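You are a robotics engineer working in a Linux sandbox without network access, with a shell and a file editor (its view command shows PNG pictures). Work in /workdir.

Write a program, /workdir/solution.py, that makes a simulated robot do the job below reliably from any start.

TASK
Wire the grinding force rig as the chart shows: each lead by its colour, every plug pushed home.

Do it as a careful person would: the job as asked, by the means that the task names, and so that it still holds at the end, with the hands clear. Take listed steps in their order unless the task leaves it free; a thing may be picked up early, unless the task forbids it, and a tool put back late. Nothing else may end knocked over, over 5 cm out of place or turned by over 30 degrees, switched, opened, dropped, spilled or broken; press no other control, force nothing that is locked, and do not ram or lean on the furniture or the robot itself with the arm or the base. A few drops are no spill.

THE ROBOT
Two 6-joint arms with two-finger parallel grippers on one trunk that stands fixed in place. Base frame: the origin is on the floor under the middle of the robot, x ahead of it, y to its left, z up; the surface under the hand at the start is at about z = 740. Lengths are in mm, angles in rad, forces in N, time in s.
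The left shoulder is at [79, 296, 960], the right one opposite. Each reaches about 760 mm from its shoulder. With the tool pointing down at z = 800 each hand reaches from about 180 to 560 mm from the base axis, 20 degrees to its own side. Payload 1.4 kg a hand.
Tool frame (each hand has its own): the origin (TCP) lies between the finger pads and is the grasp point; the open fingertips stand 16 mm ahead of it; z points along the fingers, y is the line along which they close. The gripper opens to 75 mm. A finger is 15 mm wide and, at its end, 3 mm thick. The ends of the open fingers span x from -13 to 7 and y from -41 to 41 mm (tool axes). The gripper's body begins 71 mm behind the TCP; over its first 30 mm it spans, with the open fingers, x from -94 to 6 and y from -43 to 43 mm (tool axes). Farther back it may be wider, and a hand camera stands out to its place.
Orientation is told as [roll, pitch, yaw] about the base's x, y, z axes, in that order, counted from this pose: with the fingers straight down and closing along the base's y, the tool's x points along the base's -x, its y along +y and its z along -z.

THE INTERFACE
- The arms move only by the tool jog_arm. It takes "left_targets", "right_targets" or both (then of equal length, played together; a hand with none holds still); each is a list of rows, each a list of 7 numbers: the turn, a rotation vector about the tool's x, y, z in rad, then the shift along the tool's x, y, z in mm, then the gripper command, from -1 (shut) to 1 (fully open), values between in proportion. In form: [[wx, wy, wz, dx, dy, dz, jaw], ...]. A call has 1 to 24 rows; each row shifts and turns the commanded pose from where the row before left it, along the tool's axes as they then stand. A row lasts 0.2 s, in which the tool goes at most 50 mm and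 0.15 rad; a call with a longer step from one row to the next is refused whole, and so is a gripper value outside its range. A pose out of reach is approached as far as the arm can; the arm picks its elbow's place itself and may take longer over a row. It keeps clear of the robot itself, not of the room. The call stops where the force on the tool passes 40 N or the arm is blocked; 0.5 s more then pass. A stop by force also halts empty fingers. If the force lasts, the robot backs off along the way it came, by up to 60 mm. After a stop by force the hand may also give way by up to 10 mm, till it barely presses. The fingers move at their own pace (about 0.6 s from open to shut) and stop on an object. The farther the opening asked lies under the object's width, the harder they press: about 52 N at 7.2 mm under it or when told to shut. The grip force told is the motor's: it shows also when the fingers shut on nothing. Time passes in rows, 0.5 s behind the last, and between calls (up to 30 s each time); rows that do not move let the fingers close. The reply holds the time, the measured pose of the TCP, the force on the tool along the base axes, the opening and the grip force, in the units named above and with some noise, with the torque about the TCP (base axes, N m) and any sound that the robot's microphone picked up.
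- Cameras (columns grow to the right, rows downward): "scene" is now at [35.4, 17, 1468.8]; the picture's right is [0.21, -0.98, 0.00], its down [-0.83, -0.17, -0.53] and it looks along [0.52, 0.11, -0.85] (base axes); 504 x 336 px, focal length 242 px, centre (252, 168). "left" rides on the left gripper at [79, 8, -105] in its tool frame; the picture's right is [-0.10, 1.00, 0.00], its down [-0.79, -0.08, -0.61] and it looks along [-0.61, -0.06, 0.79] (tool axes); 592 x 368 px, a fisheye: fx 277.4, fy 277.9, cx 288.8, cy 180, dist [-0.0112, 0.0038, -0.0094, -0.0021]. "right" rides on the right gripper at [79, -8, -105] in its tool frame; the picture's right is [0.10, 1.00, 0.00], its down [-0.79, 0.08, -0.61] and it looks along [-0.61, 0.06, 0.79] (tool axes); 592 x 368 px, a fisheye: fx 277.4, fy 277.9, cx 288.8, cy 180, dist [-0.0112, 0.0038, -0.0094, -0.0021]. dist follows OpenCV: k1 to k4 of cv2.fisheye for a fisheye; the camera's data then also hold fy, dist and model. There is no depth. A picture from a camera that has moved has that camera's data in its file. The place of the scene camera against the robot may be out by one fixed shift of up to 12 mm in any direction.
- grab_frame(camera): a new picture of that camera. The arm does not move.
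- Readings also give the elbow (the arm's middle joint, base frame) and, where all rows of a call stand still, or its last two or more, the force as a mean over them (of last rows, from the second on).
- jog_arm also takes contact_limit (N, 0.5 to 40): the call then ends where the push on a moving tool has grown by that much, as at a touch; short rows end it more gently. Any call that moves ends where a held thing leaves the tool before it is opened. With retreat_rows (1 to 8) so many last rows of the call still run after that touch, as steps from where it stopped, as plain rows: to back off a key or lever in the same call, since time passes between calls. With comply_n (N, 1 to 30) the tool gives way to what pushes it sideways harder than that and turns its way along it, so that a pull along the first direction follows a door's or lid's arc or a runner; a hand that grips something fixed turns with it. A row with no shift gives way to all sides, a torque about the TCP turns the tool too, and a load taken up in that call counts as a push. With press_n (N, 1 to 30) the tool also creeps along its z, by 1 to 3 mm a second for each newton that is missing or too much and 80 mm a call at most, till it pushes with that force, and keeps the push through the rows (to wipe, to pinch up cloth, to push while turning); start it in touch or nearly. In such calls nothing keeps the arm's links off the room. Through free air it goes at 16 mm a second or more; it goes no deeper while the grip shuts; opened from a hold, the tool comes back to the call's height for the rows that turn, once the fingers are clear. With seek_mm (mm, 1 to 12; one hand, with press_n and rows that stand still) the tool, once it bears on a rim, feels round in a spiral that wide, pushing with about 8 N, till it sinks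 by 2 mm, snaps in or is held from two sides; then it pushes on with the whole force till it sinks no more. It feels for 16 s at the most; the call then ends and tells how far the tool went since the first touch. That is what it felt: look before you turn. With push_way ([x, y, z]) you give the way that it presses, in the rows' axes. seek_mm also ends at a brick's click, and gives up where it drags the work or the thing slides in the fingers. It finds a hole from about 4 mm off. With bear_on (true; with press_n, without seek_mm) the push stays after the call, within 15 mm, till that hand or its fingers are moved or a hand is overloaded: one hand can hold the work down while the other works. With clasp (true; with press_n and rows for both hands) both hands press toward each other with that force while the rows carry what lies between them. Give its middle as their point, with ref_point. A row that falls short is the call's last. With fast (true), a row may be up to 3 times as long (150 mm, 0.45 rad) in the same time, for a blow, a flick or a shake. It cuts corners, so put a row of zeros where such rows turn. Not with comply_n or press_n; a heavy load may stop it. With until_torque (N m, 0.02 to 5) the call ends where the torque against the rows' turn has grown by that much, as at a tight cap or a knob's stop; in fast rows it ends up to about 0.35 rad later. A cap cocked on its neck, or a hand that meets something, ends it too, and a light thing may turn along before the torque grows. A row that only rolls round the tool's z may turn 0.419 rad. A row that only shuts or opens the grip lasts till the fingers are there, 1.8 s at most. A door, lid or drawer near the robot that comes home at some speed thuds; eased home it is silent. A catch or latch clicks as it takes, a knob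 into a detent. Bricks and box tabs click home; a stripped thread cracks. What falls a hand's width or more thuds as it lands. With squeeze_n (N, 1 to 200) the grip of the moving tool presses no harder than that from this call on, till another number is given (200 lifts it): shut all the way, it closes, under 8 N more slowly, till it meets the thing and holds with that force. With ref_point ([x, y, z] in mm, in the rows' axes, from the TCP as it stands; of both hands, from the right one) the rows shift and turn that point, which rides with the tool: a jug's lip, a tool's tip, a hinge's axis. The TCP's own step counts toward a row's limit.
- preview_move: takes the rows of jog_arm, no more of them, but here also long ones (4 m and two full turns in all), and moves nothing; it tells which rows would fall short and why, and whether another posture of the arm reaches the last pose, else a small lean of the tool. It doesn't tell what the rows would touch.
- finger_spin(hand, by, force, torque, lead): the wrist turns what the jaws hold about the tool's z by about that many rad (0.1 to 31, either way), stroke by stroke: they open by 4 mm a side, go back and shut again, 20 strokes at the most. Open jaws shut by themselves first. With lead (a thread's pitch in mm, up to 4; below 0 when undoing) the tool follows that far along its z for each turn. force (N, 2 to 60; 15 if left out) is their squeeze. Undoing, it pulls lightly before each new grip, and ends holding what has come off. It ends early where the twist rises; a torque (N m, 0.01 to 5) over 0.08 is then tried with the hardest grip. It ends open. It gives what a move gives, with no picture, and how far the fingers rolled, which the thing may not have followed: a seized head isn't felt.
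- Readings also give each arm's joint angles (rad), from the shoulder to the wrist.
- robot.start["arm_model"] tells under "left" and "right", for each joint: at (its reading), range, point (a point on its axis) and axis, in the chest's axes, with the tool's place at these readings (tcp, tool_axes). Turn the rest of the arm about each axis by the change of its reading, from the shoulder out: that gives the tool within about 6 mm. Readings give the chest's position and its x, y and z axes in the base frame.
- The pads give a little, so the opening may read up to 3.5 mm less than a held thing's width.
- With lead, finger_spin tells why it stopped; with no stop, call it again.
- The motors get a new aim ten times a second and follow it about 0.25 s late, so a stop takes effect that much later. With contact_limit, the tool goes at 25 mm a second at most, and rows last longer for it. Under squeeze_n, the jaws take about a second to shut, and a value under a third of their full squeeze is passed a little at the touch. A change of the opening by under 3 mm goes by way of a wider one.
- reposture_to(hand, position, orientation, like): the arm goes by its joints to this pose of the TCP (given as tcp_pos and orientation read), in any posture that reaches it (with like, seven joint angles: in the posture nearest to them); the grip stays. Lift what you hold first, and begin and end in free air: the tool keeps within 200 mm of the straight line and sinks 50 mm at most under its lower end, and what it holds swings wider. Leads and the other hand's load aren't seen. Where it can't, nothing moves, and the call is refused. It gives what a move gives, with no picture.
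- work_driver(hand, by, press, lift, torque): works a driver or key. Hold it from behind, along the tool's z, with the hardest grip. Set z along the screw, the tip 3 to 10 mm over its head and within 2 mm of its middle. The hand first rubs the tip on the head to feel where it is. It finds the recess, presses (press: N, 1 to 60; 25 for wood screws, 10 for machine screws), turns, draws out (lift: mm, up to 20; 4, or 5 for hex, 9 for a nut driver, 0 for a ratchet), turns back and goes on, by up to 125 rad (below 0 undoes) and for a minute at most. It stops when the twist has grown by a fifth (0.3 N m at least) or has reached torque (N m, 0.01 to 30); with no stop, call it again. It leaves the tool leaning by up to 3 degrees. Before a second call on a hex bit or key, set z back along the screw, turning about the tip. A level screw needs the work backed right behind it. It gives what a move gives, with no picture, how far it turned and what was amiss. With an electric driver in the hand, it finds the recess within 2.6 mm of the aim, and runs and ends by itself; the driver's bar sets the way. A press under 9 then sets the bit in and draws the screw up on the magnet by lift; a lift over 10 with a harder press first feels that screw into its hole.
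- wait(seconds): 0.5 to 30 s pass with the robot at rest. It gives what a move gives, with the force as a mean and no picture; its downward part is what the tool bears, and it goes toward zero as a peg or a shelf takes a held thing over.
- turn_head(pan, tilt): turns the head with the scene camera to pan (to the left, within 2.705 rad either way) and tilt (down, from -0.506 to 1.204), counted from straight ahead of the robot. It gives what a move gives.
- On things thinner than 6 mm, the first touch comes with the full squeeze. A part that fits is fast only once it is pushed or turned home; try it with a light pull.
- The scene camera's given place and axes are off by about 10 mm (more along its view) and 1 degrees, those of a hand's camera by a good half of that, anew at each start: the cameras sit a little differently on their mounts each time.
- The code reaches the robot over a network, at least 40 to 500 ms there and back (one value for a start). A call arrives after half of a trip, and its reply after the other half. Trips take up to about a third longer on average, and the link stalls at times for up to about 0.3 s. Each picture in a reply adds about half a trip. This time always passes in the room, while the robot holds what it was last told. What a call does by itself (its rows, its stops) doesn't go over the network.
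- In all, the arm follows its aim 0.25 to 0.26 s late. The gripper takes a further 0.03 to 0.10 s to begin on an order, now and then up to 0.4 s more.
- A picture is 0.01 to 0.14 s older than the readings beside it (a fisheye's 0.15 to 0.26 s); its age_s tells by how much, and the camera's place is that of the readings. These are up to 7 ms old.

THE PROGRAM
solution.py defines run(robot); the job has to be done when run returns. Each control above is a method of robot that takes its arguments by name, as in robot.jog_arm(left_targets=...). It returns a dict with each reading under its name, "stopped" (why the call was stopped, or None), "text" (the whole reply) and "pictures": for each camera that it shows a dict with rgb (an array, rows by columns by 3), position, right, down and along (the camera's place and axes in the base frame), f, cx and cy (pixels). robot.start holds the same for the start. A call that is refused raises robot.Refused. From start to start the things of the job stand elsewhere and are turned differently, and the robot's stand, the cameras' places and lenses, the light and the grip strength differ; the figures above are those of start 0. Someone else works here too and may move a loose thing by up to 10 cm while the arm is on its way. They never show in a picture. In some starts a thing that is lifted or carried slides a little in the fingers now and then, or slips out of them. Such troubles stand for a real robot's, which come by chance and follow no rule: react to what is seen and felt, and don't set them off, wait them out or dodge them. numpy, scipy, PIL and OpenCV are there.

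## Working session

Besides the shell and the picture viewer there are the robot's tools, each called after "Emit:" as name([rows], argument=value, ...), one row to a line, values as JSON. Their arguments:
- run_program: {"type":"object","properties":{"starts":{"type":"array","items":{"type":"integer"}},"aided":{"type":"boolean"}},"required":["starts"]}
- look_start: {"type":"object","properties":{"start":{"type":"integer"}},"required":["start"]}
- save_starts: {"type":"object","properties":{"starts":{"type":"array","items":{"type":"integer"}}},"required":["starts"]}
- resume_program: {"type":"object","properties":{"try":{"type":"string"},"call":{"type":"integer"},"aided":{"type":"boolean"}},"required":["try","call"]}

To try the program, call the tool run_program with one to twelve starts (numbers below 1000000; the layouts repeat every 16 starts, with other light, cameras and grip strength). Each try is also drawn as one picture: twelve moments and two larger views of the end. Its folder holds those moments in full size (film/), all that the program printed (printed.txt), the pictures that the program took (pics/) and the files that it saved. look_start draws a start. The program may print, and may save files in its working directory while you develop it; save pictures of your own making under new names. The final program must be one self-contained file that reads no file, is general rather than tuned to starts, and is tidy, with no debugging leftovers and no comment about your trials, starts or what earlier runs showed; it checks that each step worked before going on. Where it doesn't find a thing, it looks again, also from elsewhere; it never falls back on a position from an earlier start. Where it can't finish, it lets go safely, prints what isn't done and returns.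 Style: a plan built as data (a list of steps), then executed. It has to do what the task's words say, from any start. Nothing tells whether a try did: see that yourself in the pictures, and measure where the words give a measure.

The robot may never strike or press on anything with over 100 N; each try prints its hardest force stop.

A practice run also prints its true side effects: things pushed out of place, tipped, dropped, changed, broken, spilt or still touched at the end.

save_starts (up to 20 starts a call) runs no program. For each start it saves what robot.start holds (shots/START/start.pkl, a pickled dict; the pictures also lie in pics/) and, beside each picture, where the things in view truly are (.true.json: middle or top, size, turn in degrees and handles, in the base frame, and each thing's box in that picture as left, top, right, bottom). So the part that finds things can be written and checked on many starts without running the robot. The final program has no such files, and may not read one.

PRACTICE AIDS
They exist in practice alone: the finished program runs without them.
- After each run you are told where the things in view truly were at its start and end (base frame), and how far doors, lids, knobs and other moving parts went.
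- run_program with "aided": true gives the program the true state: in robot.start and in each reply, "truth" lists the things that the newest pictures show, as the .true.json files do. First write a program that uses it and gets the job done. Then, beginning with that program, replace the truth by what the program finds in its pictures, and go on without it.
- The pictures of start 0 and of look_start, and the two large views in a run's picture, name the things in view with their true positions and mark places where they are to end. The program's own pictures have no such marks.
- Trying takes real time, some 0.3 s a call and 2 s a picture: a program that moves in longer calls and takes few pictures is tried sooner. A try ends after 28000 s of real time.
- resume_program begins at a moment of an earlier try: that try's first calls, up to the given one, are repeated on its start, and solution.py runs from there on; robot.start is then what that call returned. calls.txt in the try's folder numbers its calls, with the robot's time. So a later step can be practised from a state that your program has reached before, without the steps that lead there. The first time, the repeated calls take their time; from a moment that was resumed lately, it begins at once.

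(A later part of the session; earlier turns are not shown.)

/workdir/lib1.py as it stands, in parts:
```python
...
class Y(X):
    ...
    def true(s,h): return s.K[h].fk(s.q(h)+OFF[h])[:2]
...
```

```bash
cd /workdir; ls; cat k0.py c0.py lib0.py lib1.py e.py; ls runs runs/016_start1
```

```text
b0.py
c0.py
d0.py
e.py
k0.py
lib0.py
lib1.py
mont.py
pics
runs
shots
solution.py
start0
t.py
t2.py
v
import numpy as np,pickle
from scipy.spatial.transform import Rotation as Rot
np.set_printoptions(precision=2,suppress=True,linewidth=200)
R0=np.diag([-1.,1,-1])
def ori(rpy): return Rot.from_euler('xyz',rpy).as_matrix()@R0
J=[0,1,3,4,5,6]
class Kin:
    def __init__(s,start,h):
        m=start['arm_model'][h]; c=np.array(start['chest position'])
        s.at=np.array(m['at'])[J]; s.pt=np.array(m['point'])[J]+c; a=np.array(m['axis'])[J]; s.ax=a/np.linalg.norm(a,axis=1)[:,None]
        s.p=np.array(m['tcp'])+c; s.R=Rot.from_matrix(np.array(m['tool_axes']).T).as_matrix(); s.rng=np.array(m['range'])[J]
    def fk(s,q):
        R=np.eye(3);t=np.zeros(3);A=[];P=[]
        for j in range(6):
            A.append(R@s.ax[j]);P.append(R@s.pt[j]+t)
            Q=Rot.from_rotvec(s.ax[j]*(q[j]-s.at[j])).as_matrix()
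            t=t+R@(s.pt[j]-Q@s.pt[j]);R=R@Q
        p=R@s.p+t;A=np.array(A);P=np.array(P)
        return p,R@s.R,np.vstack([np.cross(A,p-P).T,A.T])
    def ik(s,p,R,q):
        q=np.array(q,float)
        for i in range(30):
            a,B,Jm=s.fk(q); e=np.r_[p-a,Rot.from_matrix(R@B.T).as_rotvec()]
            W=np.array([1,1,1,200,200,200.])
            d=np.linalg.solve((Jm*W[:,None]).T@(Jm*W[:,None])+np.eye(6)*10,(Jm*W[:,None]).T@(e*W))
            q+=d*min(1,0.3/(abs(d).max()+1e-9))
            if abs(d).max()<1e-6:break
        return q
from k0 import *
import cv2
def camR(pic):
    return Rot.from_matrix(np.array([pic['right'],pic['down'],pic['along']]).T).as_matrix()
def proj(pic,Pc):
    Pc=np.asarray(Pc,float)
    if 'dist' not in pic: return np.stack([pic['f']*Pc[...,0]/Pc[...,2]+pic['cx'],pic['f']*Pc[...,1]/Pc[...,2]+pic['cy']],-1)
    r=np.hypot(Pc[...,0],Pc[...,1])+1e-9; t=np.arctan2(r,Pc[...,2]); k=pic['dist']; t2=t*t
    d=t*(1+t2*(k[0]+t2*(k[1]+t2*(k[2]+t2*k[3]))))
    return np.stack([pic['f']*d*Pc[...,0]/r+pic['cx'],pic['fy']*d*Pc[...,1]/r+pic['cy']],-1)
def ray(pic,uv):
    uv=np.asarray(uv,float)
    x=(uv[...,0]-pic['cx'])/pic['f'];y=(uv[...,1]-pic['cy'])/pic.get('fy',pic['f'])
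    if 'dist' not in pic:
        v=np.stack([x,y,np.ones_like(x)],-1);return v/np.linalg.norm(v,axis=-1,keepdims=True)
    d=np.hypot(x,y)+1e-12;t=d.copy();k=pic['dist']
    for i in range(8):
        t2=t*t;t=d/(1+t2*(k[0]+t2*(k[1]+t2*(k[2]+t2*k[3]))))
    return np.stack([np.sin(t)*x/d,np.sin(t)*y/d,np.cos(t)],-1)
def rect(pic,o,u,v,ur,vr,s=2,pose=None):
    pos,R=pose or (pic['position'],camR(pic))
    U,V=np.meshgrid(np.arange(ur[0],ur[1],1/s),np.arange(vr[0],vr[1],1/s))
    P=np.array(o)+U[...,None]*np.array(u)+V[...,None]*np.array(v)
    m=proj(pic,(P-pos)@R).astype(np.float32)
    return cv2.remap(pic['rgb'],m[...,0],m[...,1],cv2.INTER_CUBIC)
def face(c,yaw,depth):
    a=np.radians(yaw+90);n=np.array([np.cos(a),np.sin(a),0]);return np.r_[c,740]-n*depth/2,np.array([n[1],-n[0],0]),n
import numpy as np, cv2, pickle, time
from scipy.spatial.transform import Rotation as Rot
np.set_printoptions(precision=2,suppress=True,linewidth=200)
R0=np.diag([-1.,1,-1])
def ori(rpy): return Rot.from_euler('xyz',rpy).as_matrix()@R0
class X:
    def __init__(s,robot):
        s.r=robot; s.last=robot.start; s.cmd={h:s.pose(h) for h in('left','right')}; s.jaw={'left':1,'right':1}; s.log=[]
    def pose(s,h): return np.array(s.last[h+'_tcp_pos']),ori(s.last[h+'_orientation'])
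    quiet=False
    def rep(s,h,tag=''):
        r=s.last; p,R=s.pose(h); pc,Rc=s.cmd[h]
        if not s.quiet: print(tag,h[0],'p',p,'e',p-pc,'er',np.degrees(Rot.from_matrix(R@Rc.T).as_rotvec()),'F',r[h+'_force'],'w',r[h+'_width'],r[h+'_grip_force'],'t',r['time'],r['stopped'] or '')
        std=('time','left_','right_','chest','head','left joints','right joints')
        ex=[l for l in r['text'].split('\n') if not l.startswith(std+('stops so','stopped in'))]
        if ex: print('     ',ex)
    def go(s,h,p,rpy=None,jaw=None,step=30,tail=0,tag='',**k):
        p0,Ra=s.cmd[h]; Rb=Ra if rpy is None else (ori(rpy) if np.size(rpy)==3 else rpy); p=np.array(p,float)
        if jaw is not None: s.jaw[h]=jaw
        w=Rot.from_matrix(Ra.T@Rb).as_rotvec()
        n=int(max(1,np.ceil(np.linalg.norm(p-p0)/step),np.ceil(np.linalg.norm(w)/0.12)))
        rows=[];R=Ra
        for i in range(n):
            rows.append(list(w/n)+list(R.T@(p-p0)/n)+[s.jaw[h]]); R=R@Rot.from_rotvec(w/n).as_matrix()
        rows+=[[0]*6+[s.jaw[h]]]*tail
        s.last=s.r.jog_arm(**{h+'_targets':rows},**k); s.cmd[h]=(p,Rb); s.rep(h,tag)
        if s.last['stopped']: s.cmd[h]=s.pose(h)
        return s.last
    def by(s,h,d,**k): return s.go(h,s.cmd[h][0]+np.array(d,float),**k)
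    def snap(s,c,name):
        r=s.r.grab_frame(camera=c); pic=r['pictures'][c]
        s.log.append((name,c,pic,{k:v for k,v in s.last.items() if k not in('pictures',)},r.get('truth')))
        cv2.imwrite(name+'.png',pic['rgb'][:,:,::-1]); pickle.dump(s.log,open('log.pkl','wb'))
        return pic
OFF={'left':np.array([-10.93,22.24,8.27,-20.03,-36.92,46.99])/1000,'right':np.array([-6.04,29.65,8.75,-28.25,-29.63,-28.23])/1000}
DB=np.array([4,11,10,7,4,7])/1000
def rot(yaw,pitch,roll=0): return Rot.from_euler('xyz',[roll,-pitch,yaw]).as_matrix()@R0
class Y(X):
    def __init__(s,robot,st=None):
        X.__init__(s,robot); s.K={h:Kin(st or robot.start,h) for h in('left','right')}
    def q(s,h): return s.K[h].ik(*s.pose(h),np.array(s.last[h+'_joint angles'])[J])
    def true(s,h): return s.K[h].fk(s.q(h)+OFF[h])[:2]
    def aim(s,h,p,R): return s.K[h].ik(np.array(p,float),R,s.q(h)+OFF[h])-OFF[h]
    def tgo(s,h,p,R,**k):
        a,B,_=s.K[h].fk(s.aim(h,p,R)); return s.go(h,a,B,**k)
    def fine(s,h,p,R,n=3):
        qt=s.aim(h,p,R)
        for i in range(n):
            q=s.q(h); qc=s.K[h].ik(*s.cmd[h],q); e=qt-q
            lead=(qc-q)*np.sign(e)
            c=np.where(abs(e)<0.0007,qc,qt+np.sign(e)*np.maximum(lead,DB*0.7))
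            a,B,_=s.K[h].fk(c); s.go(h,a,B,tag='fine')
            print('    joint err',(s.q(h)-qt)*1000,'pos',s.true(h)[0]-p)
    def dither(s,h,p,R,A=1.5,N=10):
        qt=s.aim(h,p,R); p0,Ra=s.cmd[h]; rows=[]
        for i in range(N+1):
            a,B,_=s.K[h].fk(qt+DB*A*(1-i/N)*(-1)**i)
            rows.append(list(Rot.from_matrix(Ra.T@B).as_rotvec())+list(Ra.T@(a-p0))+[s.jaw[h]]); p0,Ra=a,B
        s.last=s.r.jog_arm(**{h+'_targets':rows}); s.cmd[h]=(p0,Ra); s.rep(h,'dither')
        if 0: print('    joint err',(s.q(h)-qt)*1000,'pos',s.true(h)[0]-p)
    def joints(s,h,qs,tag='',**k):
        p0,Ra=s.cmd[h]; rows=[]
        for q in qs:
            a,B,_=s.K[h].fk(q)
            rows.append(list(Rot.from_matrix(Ra.T@B).as_rotvec())+list(Ra.T@(a-p0))+[s.jaw[h]]); p0,Ra=a,B
        s.last=s.r.jog_arm(**{h+'_targets':rows},**k); s.cmd[h]=(p0,Ra); s.rep(h,tag)
    def tips(s,h,tip):
        p,R=s.true(h); return p+R@tip
    def push(s,h,qt,F,tip,n=5,tail=2):
        p,R,Jm=s.K[h].fk(qt+OFF[h]); w=np.r_[F,np.cross(R@tip,F)/1000]
        Jm[:3]/=1000
        qc=qt+Jm.T@w/KP; q0=s.K[h].ik(*s.cmd[h],qt)
        s.joints(h,[q0+(qc-q0)*(i+1)/n for i in range(n)]+[qc]*tail,'push')
        q=s.q(h); Jm=s.K[h].fk(q)[2];Jm[:3]/=1000
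        tau=Jm.T@np.r_[s.last[h+'_force'],s.last[h+'_wrist_torque']]
        if 0: print('    tau',tau,'dq',(qc-q)*1000,'K',-tau/(qc-q))
KP=np.array([80,80,80,10,10,10.])
def run(robot):
    x=Y(robot);x.quiet=True
    x.go('left',[190,550,1000],[0,0,0.9]);x.go('right',[190,-550,1000],[0,0,-0.9])
    robot.turn_head(pan=0.0,tilt=1.0)
    x.snap('scene','s0')
    x.go('left',[380,300,920],[0,-0.65,0],tail=1);x.snap('left','l0')
    x.go('right',[380,-250,920],[0,-0.65,0],tail=1);x.snap('right','r0')
runs:
002_start0
003_start0
004_start0
005_start0
006_start0
007_start0
008_start0
009_start0
010_start0
011_start0
012_start0
013_start0
014_start0
015_start0
016_start1
016_start2
016_start3
016_start4
016_start5
016_start6
016_start7
016_start8

runs/016_start1:
calls.txt
film
film.png
l0.png
log.pkl
pics
printed.txt
r0.png
s0.png
solution.py
```

```bash
cd /workdir; cat d0.py b0.py t.py mont.py; cat shots/1/*scene*.true.json | head -c 5000; ls shots/1 shots/1/pics
```

```text
from c0 import *
def disc(a,b,s):
    n=int(b*s+2);y,x=np.mgrid[-n:n+1,-n:n+1];r=np.hypot(x,y)/s
    k=np.clip((b-r)*s+.5,0,1)*(np.clip((r-a)*s+.5,0,1) if a>0 else 1);return (k/k.sum()).astype(np.float32)
def rings(im,s):
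    f=im.astype(np.float32)
    H,Rg,O=[cv2.filter2D(f,-1,disc(a,b,s)) for a,b in((0,2.5),(5,8),(10.5,12))]
    V=np.sqrt(np.maximum(cv2.filter2D(f*f,-1,disc(5,8,s))-Rg*Rg,0).sum(2))
    yel=lambda c:np.minimum(c[...,0],c[...,1]*1.5)-c[...,2]
    sc=(yel(Rg)-yel(H))/(Rg[...,0]+20)-0.5*V/(Rg[...,0]+20)
    sc=np.minimum(sc,2*np.linalg.norm(Rg-O,axis=2)/(Rg[...,0]+20)+0.1)
    return sc,H,Rg,O
if __name__=='__main__':
    L=pickle.load(open('runs/003_start0/log.pkl','rb'))
    out=[];obs=[]
    dev=[(([605,385],-95,110),[-45,0,45]),(([593,143],-86,180),[-80,-35,10,80]),(([558,-77],-84,120),[-35,35]),(([554,-262],-104,80),[0])]
    for i,(nm,c,pic,r,_) in enumerate(L):
        for di,((cc,yaw,d),us) in enumerate(dev):
            o,u,n=face(cc,yaw,d)
            for k,uu in enumerate(us):
                P=o+u*uu+[0,0,40]; dv=P-pic['position']
                if np.linalg.norm(dv)>330 or dv@n/np.linalg.norm(dv)<0.55: continue
                im=rect(pic,P,u,[0,0,-1],(-35,35),(-35,35))
                sc,H,Rg,O=rings(im,2); sc[:28]=sc[-28:]=0; sc[:,:28]=sc[:,-28:]=0
                y,x=np.unravel_index(sc.argmax(),sc.shape)
                if sc.max()<0.2: continue
                Q=P+u*(x/2-35)-np.array([0,0,y/2-35])
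                t=rect(pic,Q,u,[0,0,-1],(-15,15),(-15,15),4).copy()
                cv2.putText(t,f'{i} {di}{k} {sc.max():.2f}',(0,10),0,0.4,(255,255,255))
                out.append(t); obs.append((i,di,k,Q,u))
    pickle.dump(obs,open('v/obs.pkl','wb'))
    while len(out)%15: out.append(out[0]*0)
    cv2.imwrite('v/a.png',np.vstack([np.hstack(out[i:i+15]) for i in range(0,len(out),15)])[:,:,::-1])
from c0 import *
from scipy.optimize import least_squares
import sys
st=pickle.load(open('shots/0/start.pkl','rb'))
L=pickle.load(open('runs/003_start0/log.pkl','rb'));obs=pickle.load(open('v/obs.pkl','rb'))
K={h:Kin(st,h) for h in('left','right')}
O=[(i,di,k,proj(L[i][2],(Q-L[i][2]['position'])@camR(L[i][2]))) for i,di,k,Q,u in obs]
dev=np.array([[605,385,-95],[593,143,-86],[558,-77,-84],[554,-262,-104]],float);D=[110,180,120,80]
US=np.array([-45,0,45,-80,-35,10,80,-35,35,0.]);off=[0,3,7,9]
def model(x,mode):
    d=dev+x[:12].reshape(4,3);us=US+x[12:22];hz=40+x[22:26];res=[]
    cams={}
    for i,(nm,c,pic,r,_) in enumerate(L):
        a=x[26:38] if c=='left' else x[38:50]
        q=np.array(r[c+'_joint angles'])[J];pm=np.array(r[c+'_tcp_pos']);Rm=ori(r[c+'_orientation'])
        Cp=Rm.T@(pic['position']-pm);CR=Rm.T@camR(pic)
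        if mode=='joint':
            p0,Ra,_=K[c].fk(q);p1,Rb,_=K[c].fk(q+a[:6]/1000);p=pm+p1-p0;R=Rb@Ra.T@Rm
        else:
            p=pm+a[:3]/4;R=Rm@Rot.from_rotvec(a[3:6]/1000).as_matrix()
        cams[i]=(p+R@(Cp+a[6:9]),R@CR@Rot.from_rotvec(a[9:12]/1000).as_matrix())
    for i,di,k,uv in O:
        o,u,n=face(d[di,:2],d[di,2],D[di]);P=o+u*us[off[di]+k]+[0,0,hz[di]]-n*1.5
        res.append(proj(L[i][2],(P-cams[i][0])@cams[i][1])-uv)
    sg=np.r_[[30,30,15],[.3,.3,.3],[.3,.3,.3],[3,3,.3],[3]*10,[3]*4,([60]*6+[5]*3+[10]*3)*2]
    return np.r_[np.ravel(res)/.5,x/sg]
for mode in('joint','tool'):
    s=least_squares(model,np.zeros(50),args=(mode,),loss='soft_l1');x=s.x
    r=s.fun[:2*len(O)]*.5
    print(mode,len(O),'rms',r.std(),np.median(abs(r)));print(dev+x[:12].reshape(4,3),US+x[12:22],40+x[22:26]);print(x[26:38]);print(x[38:50])
from c0 import *
st=pickle.load(open('shots/0/start.pkl','rb'))
L=pickle.load(open('runs/003_start0/log.pkl','rb'))
K={h:Kin(st,h) for h in('left','right')}
A={'left':np.array([-10.93,22.24,8.27,-20.03,-36.92,46.99,-8.47,1.63,-4.72,-4.25,-12.04,-16.02]),'right':np.array([-6.04,29.65,8.75,-28.25,-29.63,-28.23,-4.28,-0.33,-7.14,-4.2,4.95,3.07])}
def cam(e):
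    nm,c,pic,r,_=e;a=A[c]
    q=np.array(r[c+'_joint angles'])[J];pm=np.array(r[c+'_tcp_pos']);Rm=ori(r[c+'_orientation'])
    Cp=Rm.T@(pic['position']-pm);CR=Rm.T@camR(pic)
    p0,Ra,_=K[c].fk(q);p1,Rb,_=K[c].fk(q+a[:6]/1000);p=pm+p1-p0;R=Rb@Ra.T@Rm
    return (p+R@(Cp+a[6:9])+[0,0,6.6],R@CR@Rot.from_rotvec(a[9:12]/1000).as_matrix())
if __name__=='__main__':
  out=[]
  for i,c,y in[(4,[459,136],-90),(6,[459,136],-90),(15,[458,-317],-88),(15,[454,-223],-85),(19,[345,-16],-84),(18,[423,65],96)]:
    a=np.radians(y);d=np.array([np.cos(a),np.sin(a),0]);u=np.array([d[1],-d[0],0])
    im=rect(L[i][2],np.r_[c,747],d,u,(-45,45),(-18,18),6,cam(L[i])).copy()
    for k in range(-40,41,5): cv2.line(im,((k+45)*6,0),((k+45)*6,12 if k%10 else 24),(255,255,255))
    out.append(im)
  cv2.imwrite('v/a.png',np.vstack([np.hstack(out[:3]),np.hstack(out[3:])])[:,:,::-1])
import cv2,numpy as np,sys
d=sys.argv[1];cols=int(sys.argv[2]);sc=float(sys.argv[3]);names=sys.argv[4:]
crop=None
if names[0].startswith('crop='): crop=[int(v) for v in names[0][5:].split(',')];names=names[1:]
ims=[]
for n in names:
    im=cv2.imread(f'{d}/{n}.png' if not n.endswith(('.png','.jpg')) else f'{d}/{n}')
    if im.shape[1]==592: im=im[::-1,::-1]
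    else: im=cv2.resize(im,(592,368))
    if crop: im=im[crop[1]:crop[3],crop[0]:crop[2]]
    im=cv2.resize(im,None,fx=sc,fy=sc,interpolation=cv2.INTER_CUBIC);cv2.putText(im,n,(2,14),0,0.5,(0,255,255));ims.append(im)
while len(ims)%cols: ims.append(ims[0]*0)
cv2.imwrite('/workdir/v/a.png',np.vstack([np.hstack(ims[i:i+cols]) for i in range(0,len(ims),cols)]))
shots/1:
pics
start.pkl

shots/1/pics:
000_left.json
000_left.png
000_left.true.json
000_right.json
000_right.png
000_right.true.json
000_scene.json
000_scene.png
000_scene.true.jsoncat: 'shots/1/*scene*.true.json': No such file or directory
```

```bash
cd /workdir; python3 - <<'E'
import cv2,numpy as np
ims=[cv2.resize(cv2.imread(f'runs/016_start{i}/s0.png')[40:300,20:484],None,fx=2,fy=2,interpolation=cv2.INTER_CUBIC) for i in (1,2,3,4,5,6)]
cv2.imwrite('v/a.png',np.vstack([np.hstack(ims[i:i+2]) for i in (0,2,4)]))
E
python3 -c "
import json
t=json.load(open('/workdir/shots/1/pics/000_scene.true.json'))
print(json.dumps(t)[:3500])"; cat shots/1/pics/000_scene.json; cat shots/1/pics/000_left.json
```

```text
{"time_s": 0.0, "things": [{"name": "red lead", "centre": [427.0, 315.0, 742.0], "corners": [[431.0, 497.0, 746.0], [423.0, 133.0, 746.0], [423.0, 133.0, 746.0], [431.0, 497.0, 746.0]], "top_z": 746.0, "box": [162, 156, 255, 183]}, {"name": "red plug", "centre": [432.0, 519.0, 746.0], "size": [14.0, 14.0, 50.0], "yaw": -1.0, "tilt": 90, "foot_top_z": [737.0, 756.0], "box": [151, 152, 163, 157]}, {"name": "red plug", "centre": [422.0, 110.0, 746.0], "size": [14.0, 14.0, 50.0], "yaw": -1.0, "tilt": 90, "foot_top_z": [737.0, 756.0], "box": [255, 181, 269, 188]}, {"name": "green lead", "centre": [379.0, 282.0, 742.0], "corners": [[393.0, 463.0, 746.0], [366.0, 100.0, 746.0], [366.0, 100.0, 746.0], [393.0, 463.0, 746.0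]], "top_z": 746.0, "box": [165, 166, 259, 200]}, {"name": "green plug", "centre": [395.0, 486.0, 746.0], "size": [14.0, 14.0, 50.0], "yaw": -4.0, "tilt": 90, "foot_top_z": [737.0, 756.0], "box": [154, 162, 165, 168]}, {"name": "green plug", "centre": [364.0, 77.0, 746.0], "size": [14.0, 14.0, 50.0], "yaw": -4.0, "tilt": 90, "foot_top_z": [737.0, 756.0], "box": [259, 199, 274, 205]}, {"name": "blue lead", "centre": [292.0, 309.0, 742.0], "corners": [[286.0, 491.0, 746.0], [286.0, 491.0, 746.0], [298.0, 127.0, 746.0], [298.0, 127.0, 746.0]], "top_z": 746.0, "box": [143, 190, 245, 217]}, {"name": "blue plug", "centre": [285.0, 514.0, 746.0], "size": [14.0, 14.0, 50.0], "yaw": 2.0, "tilt": 90, "foot_top_z": [737.0, 756.0], "box": [130, 186, 144, 191]}, {"name": "blue plug", "centre": [299.0, 104.0, 746.0], "size": [14.0, 14.0, 50.0], "yaw": 2.0, "tilt": 90, "foot_top_z": [737.0, 756.0], "box": [245, 215, 260, 221]}, {"name": "white lead", "centre": [438.0, -154.0, 742.0], "corners": [[421.0, -34.0, 746.0], [421.0, -34.0, 746.0], [456.0, -275.0, 746.0], [456.0, -275.0, 746.0]], "top_z": 746.0, "box": [304, 195, 380, 208]}, {"name": "white plug", "centre": [418.0, -11.0, 746.0], "size": [14.0, 14.0, 50.0], "yaw": 8.0, "tilt": 90, "foot_top_z": [737.0, 756.0], "box": [289, 192, 304, 198]}, {"name": "white plug", "centre": [459.0, -298.0, 746.0], "size": [14.0, 14.0, 50.0], "yaw": 8.0, "tilt": 90, "foot_top_z": [737.0, 756.0], "box": [379, 204, 396, 210]}, {"name": "yellow lead", "centre": [345.0, -163.0, 742.0], "corners": [[337.0, -41.0, 746.0], [337.0, -41.0, 746.0], [353.0, -285.0, 746.0], [353.0, -285.0, 746.0]], "top_z": 746.0, "box": [302, 220, 382, 238]}, {"name": "yellow plug", "centre": [335.0, -19.0, 746.0], "size": [14.0, 14.0, 50.0], "yaw": 4.0, "tilt": 90, "foot_top_z":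 [737.0, 756.0], "box": [286, 215, 302, 222]}, {"name": "yellow plug", "centre": [355.0, -307.0, 746.0], "size": [14.0, 14.0, 50.0], "yaw": 4.0, "tilt": 90, "foot_top_z": [737.0, 756.0], "box": [382, 236, 400, 243]}, {"name": "force plate", "centre": [579.0, 374.0, 789.0], "size": [170.0, 110.0, 99.0], "yaw": -110.0, "tilt": 0, "foot_top_z": [740.0, 839.0], "box": [189, 104, 233, 153]}]}
{"position": [35.3, 25.6, 1470.9], "right": [0.3004, -0.9538, 0.0], "down": [-0.7969, -0.251, -0.5494], "along": [0.5241, 0.165, -0.8355], "f": 241.0, "cx": 252.0, "cy": 168.0, "age_s": 0.048}{"position": [236.8, 299.6, 1096.9], "right": [0.0983, 0.9951, 0.0059], "down": [0.7824, -0.081, 0.6175], "along": [0.615, -0.056, -0.7865], "f": 277.4, "cx": 288.8, "cy": 180.0, "fy": 277.9, "dist": [-0.0112, 0.0038, -0.0094, -0.0021], "model": "fisheye", "age_s": 0.21}
```

View /workdir/v/a.png

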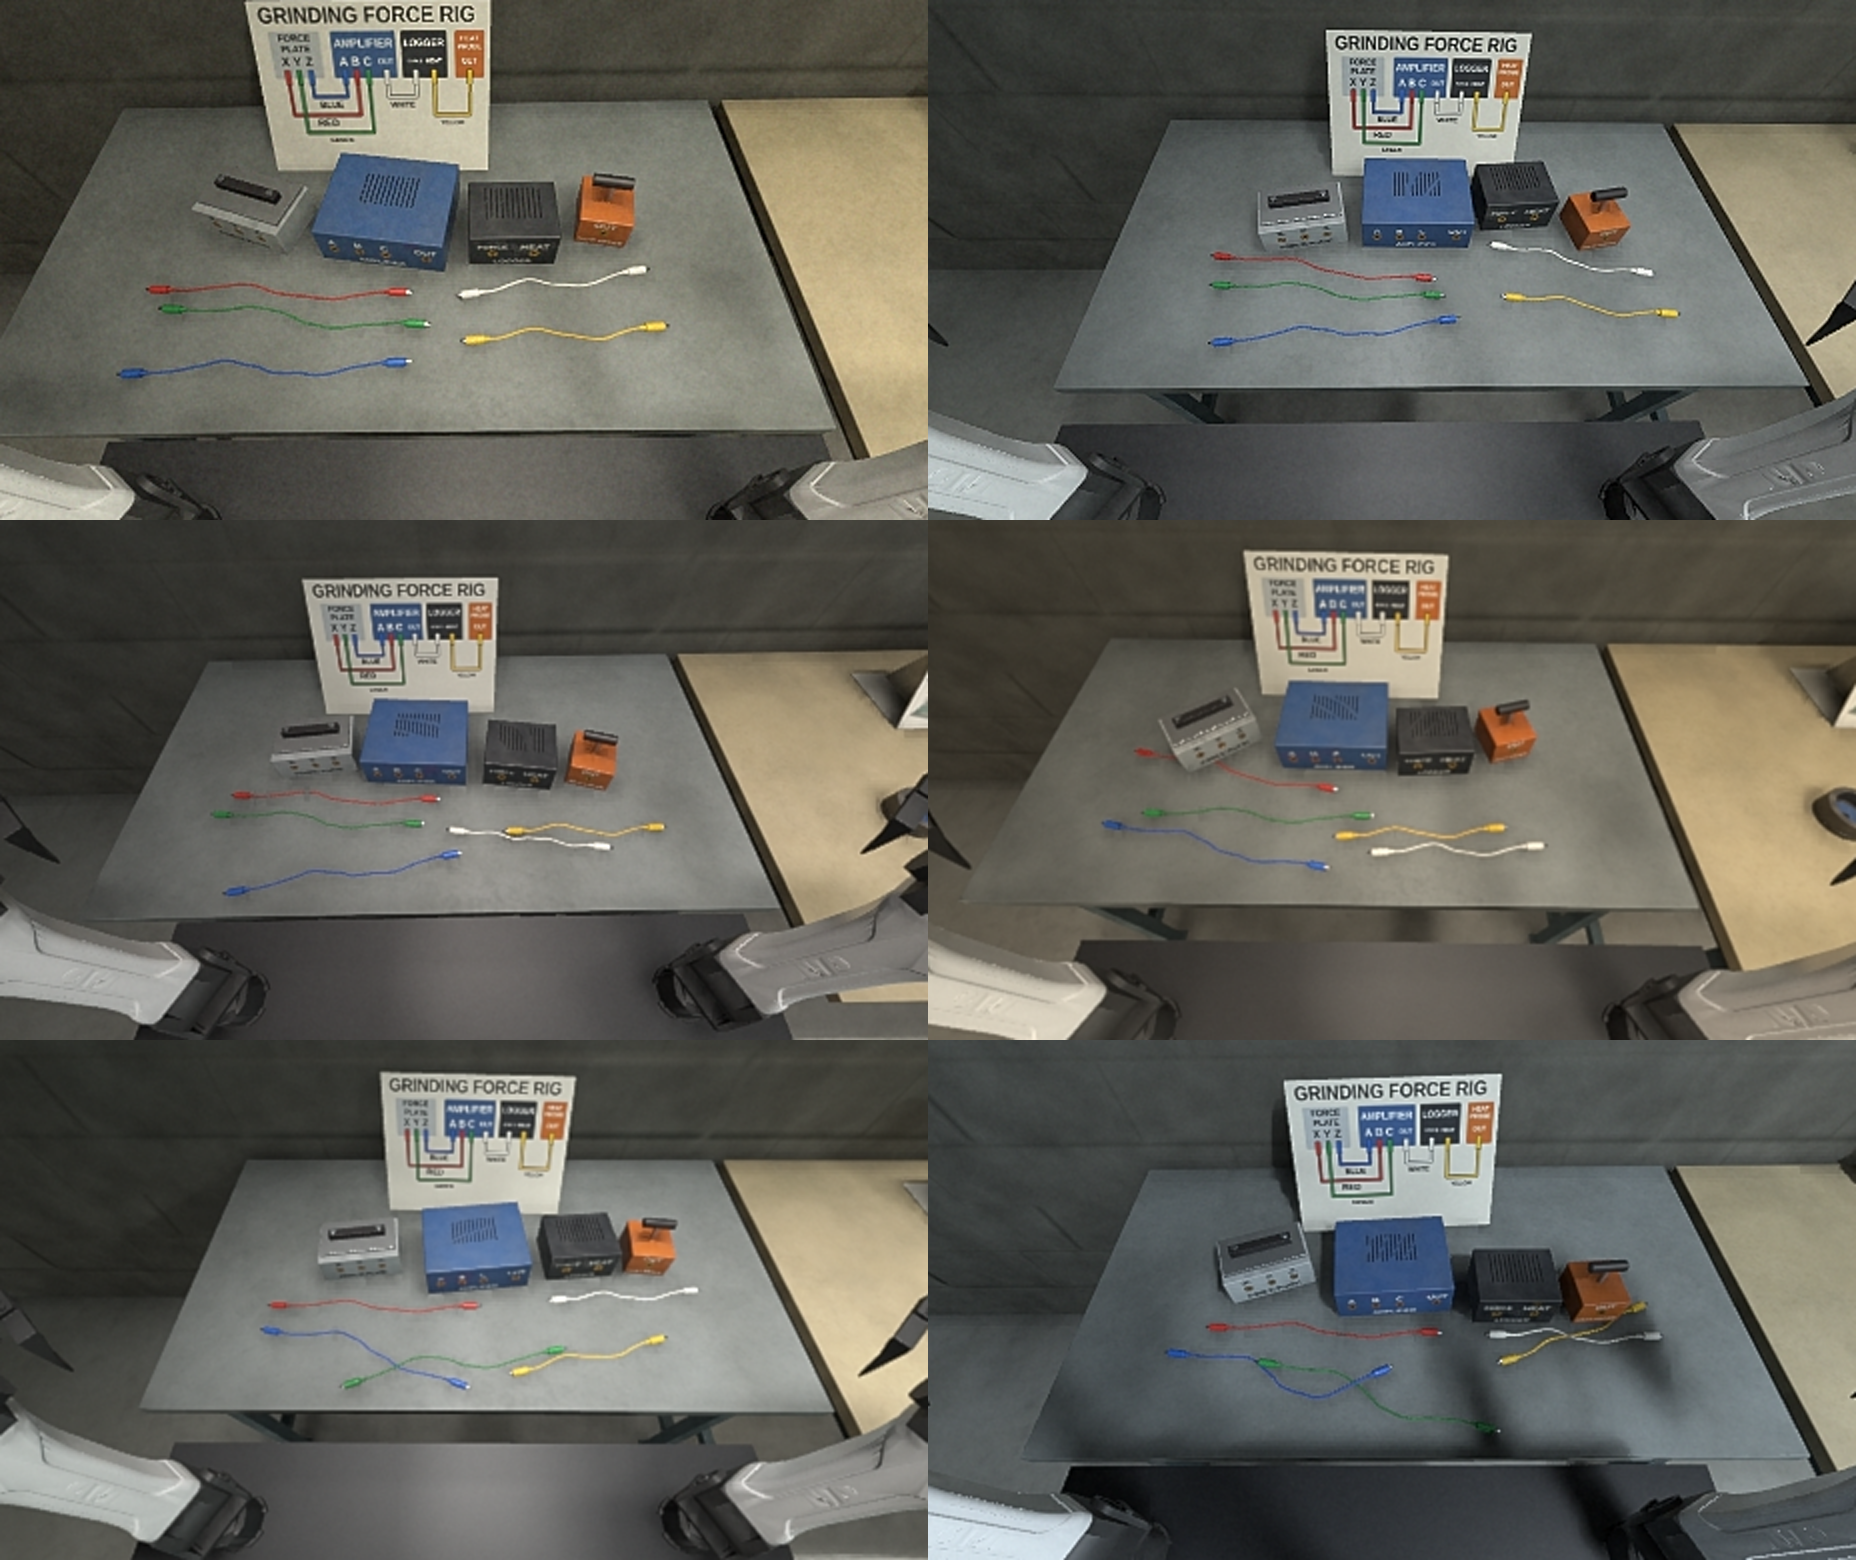

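```bash
cd /workdir; for i in 008 009 010 011 012 013 014 015; do echo $i: $(ls runs/${i}_start0/*.png | xargs -n1 basename | tr '\n' ' '); done; python3 mont.py runs/016_start6 2 1.5 l0 r0; cp v/a.png v/b.png; python3 -c "
import pickle
s=pickle.load(open('shots/1/start.pkl','rb'))
print(s.keys()); print(s['arm_model']['left']); print(s['text'])"
```

```text
008: film.png l11.png l12.5.png l2.png l6.png l9.png
009: film.png hold.png l10.png l12.png l2.png l6.png
010: a.png b.png c.png d.png film.png
011: a0.png a1.png a3.png a5.png a6.png b0.png b1.png c0.png film.png
012: al.png ar.png bl.png br.png c1l.png c1r.png c3l.png c3r.png c5l.png c5r.png c7l.png c7r.png c9l.png c9r.png dl.png dr.png e1.5l.png e1.5r.png e3l.png e3r.png film.png fl.png fr.png gl.png gr.png
013: bl.png br.png c1l.png c1r.png c3l.png c3r.png c5l.png c5r.png c7l.png c7r.png c9l.png c9r.png dl.png dr.png e1.5l.png e1.5r.png e3l.png e3r.png film.png fl.png fr.png gl.png gr.png
014: a.png b.png c.png d.png e.png f.png film.png g.png h.png i.png j.png k.png l.png zl.png zr.png
015: a.png film.png
dict_keys(['stopped', 'text', 'time', 'left_tcp_pos', 'left_orientation', 'left_force', 'left_wrist_torque', 'left_width', 'left_grip_force', 'left_joint angles', 'left_elbow', 'right_tcp_pos', 'right_orientation', 'right_force', 'right_wrist_torque', 'right_width', 'right_grip_force', 'right_joint angles', 'right_elbow', 'chest position', 'chest axes', 'head pan, tilt', 'pictures', 'arm_model'])
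{'at': [0.02688, 0.10437, 0.0, 1.66365, 1.36712, 1.57568, 0.02601], 'range': [[-2.58309, 3.01942], [-1.53589, 2.05949], [0.0, 0.0], [0.03491, 3.05433], [-1.53589, 1.53589], [0.03491, 3.10669], [-2.05949, 2.05949]], 'point': [[60.0, 300.0, -40.9], [80.0, 299.4, 0.0], [80.0, 299.4, 0.0], [107.5, 298.7, 262.6], [359.4, 291.9, 273.4], [399.4, 290.9, 199.6], [360.1, 292.1, 164.1]], 'axis': [[0.0, 0.0, -1.0], [0.0269, 0.9996, 0.0], [0.0, 0.0, 0.0], [0.0269, 0.9996, 0.0], [0.0269, 0.9996, 0.0], [0.9996, -0.0269, 0.0064], [-0.0066, -0.0047, 1.0]], 'slides': [False, False, False, False, False, False, False], 'tcp': [317.0, 292.7, 32.8], 'tool_axes': [[-1.0, 0.0009, -0.0066], [0.0009, 1.0, 0.0047], [0.0066, 0.0047, -1.0]]}
time: 0.0
left_tcp_pos: [317.0, 292.4, 993.1]
left_orientation: [0.005, -0.007, -0.002]
left_force: [1.4, 0.5, 1.2]
left_wrist_torque: [-0.02, 0.0, -0.04]
left_width: 75.1
left_grip_force: 0.0
left_joint angles: [0.026, 0.105, 0.0, 1.663, 1.367, 1.576, 0.026]
left_elbow: [107.0, 299.3, 1223.0]
right_tcp_pos: [299.3, -396.7, 991.5]
right_orientation: [0.0, 0.007, -0.001]
right_force: [0.4, 0.3, -0.5]
right_wrist_torque: [0.0, 0.03, -0.02]
right_width: 75.1
right_grip_force: 0.1
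right_joint angles: [-0.328, 0.11, 0.0, 1.665, 1.372, 1.573, -0.325]
right_elbow: [106.1, -316.0, 1221.9]
chest position: [-0.2, -0.0, 960.2]
chest axes: [[1.0, 0.0, 0.0], [0.0, 1.0, 0.0], [0.0, 0.0, 1.0]]
head pan, tilt: [0.305, 0.99]
```

Emit:
save_starts(starts=[1000,20001,333334,777779,912345,54321])

```text
shots/1000: start.pkl, pics/000_scene.true.json, pics/000_right.true.json, pics/000_left.true.json
shots/20001: start.pkl, pics/000_scene.true.json, pics/000_right.true.json, pics/000_left.true.json
shots/333334: start.pkl, pics/000_scene.true.json, pics/000_right.true.json, pics/000_left.true.json
shots/777779: start.pkl, pics/000_scene.true.json, pics/000_right.true.json, pics/000_left.true.json
shots/912345: start.pkl, pics/000_scene.true.json, pics/000_right.true.json, pics/000_left.true.json
shots/54321: start.pkl, pics/000_scene.true.json, pics/000_right.true.json, pics/000_left.true.json
```

View /workdir/v/b.png

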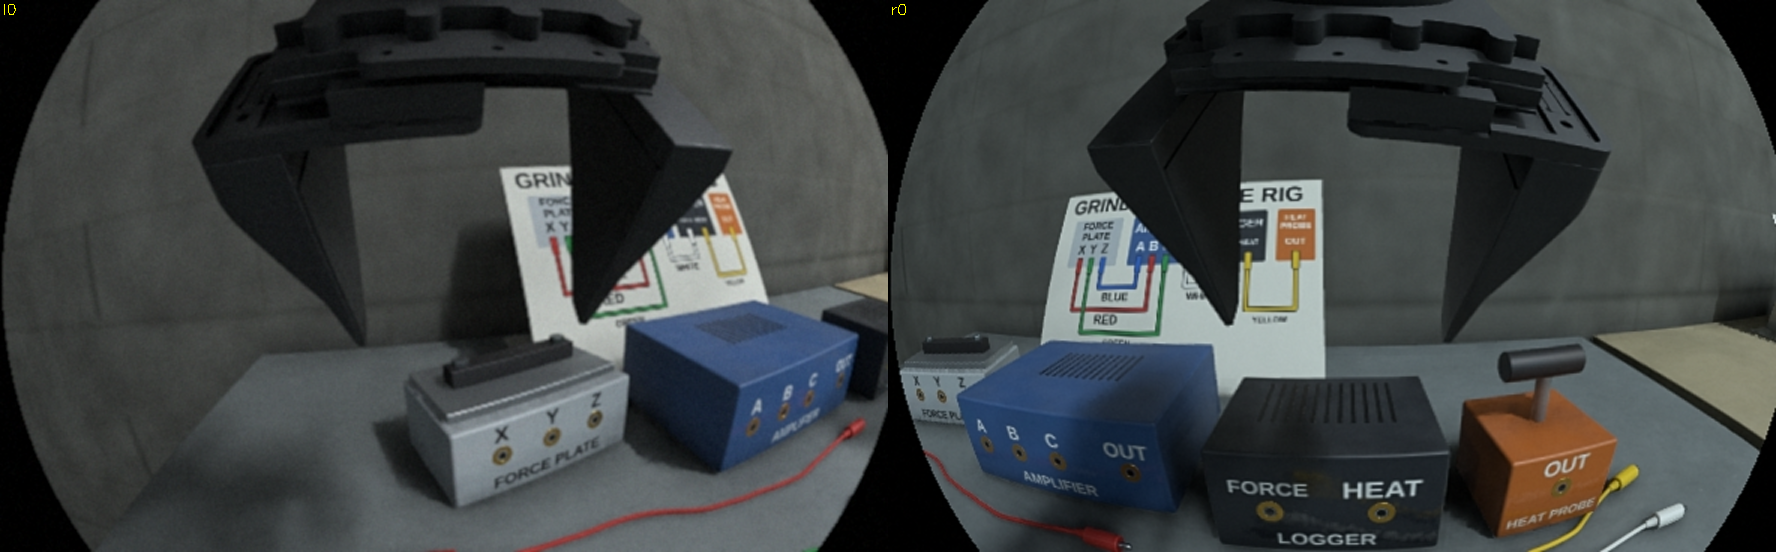

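```bash
cd /workdir; python3 - <<'E'
import sys; sys.path.insert(0,'.')
from c0 import *
import json
out=[]
for s in (1000,20001,333334,777779,912345,54321):
    st=pickle.load(open(f'shots/{s}/start.pkl','rb')); pic=st['pictures']['scene']
    out.append(cv2.resize(pic['rgb'][:200,100:450],None,fx=1.8,fy=1.8,interpolation=cv2.INTER_CUBIC))
cv2.imwrite('v/b.png',np.vstack([np.hstack(out[:3]),np.hstack(out[3:])])[:,:,::-1])
E
python3 mont.py runs/012_start0 4 2.5 crop=220,130,400,330 al bl c1l c3l c5l c9l dl gl; cp v/a.png v/c.png;  python3 mont.py runs/011_start0 4 0.8 a0 a1 a3 a5 a6 b0 b1 c0
```

```text
(no output)
```

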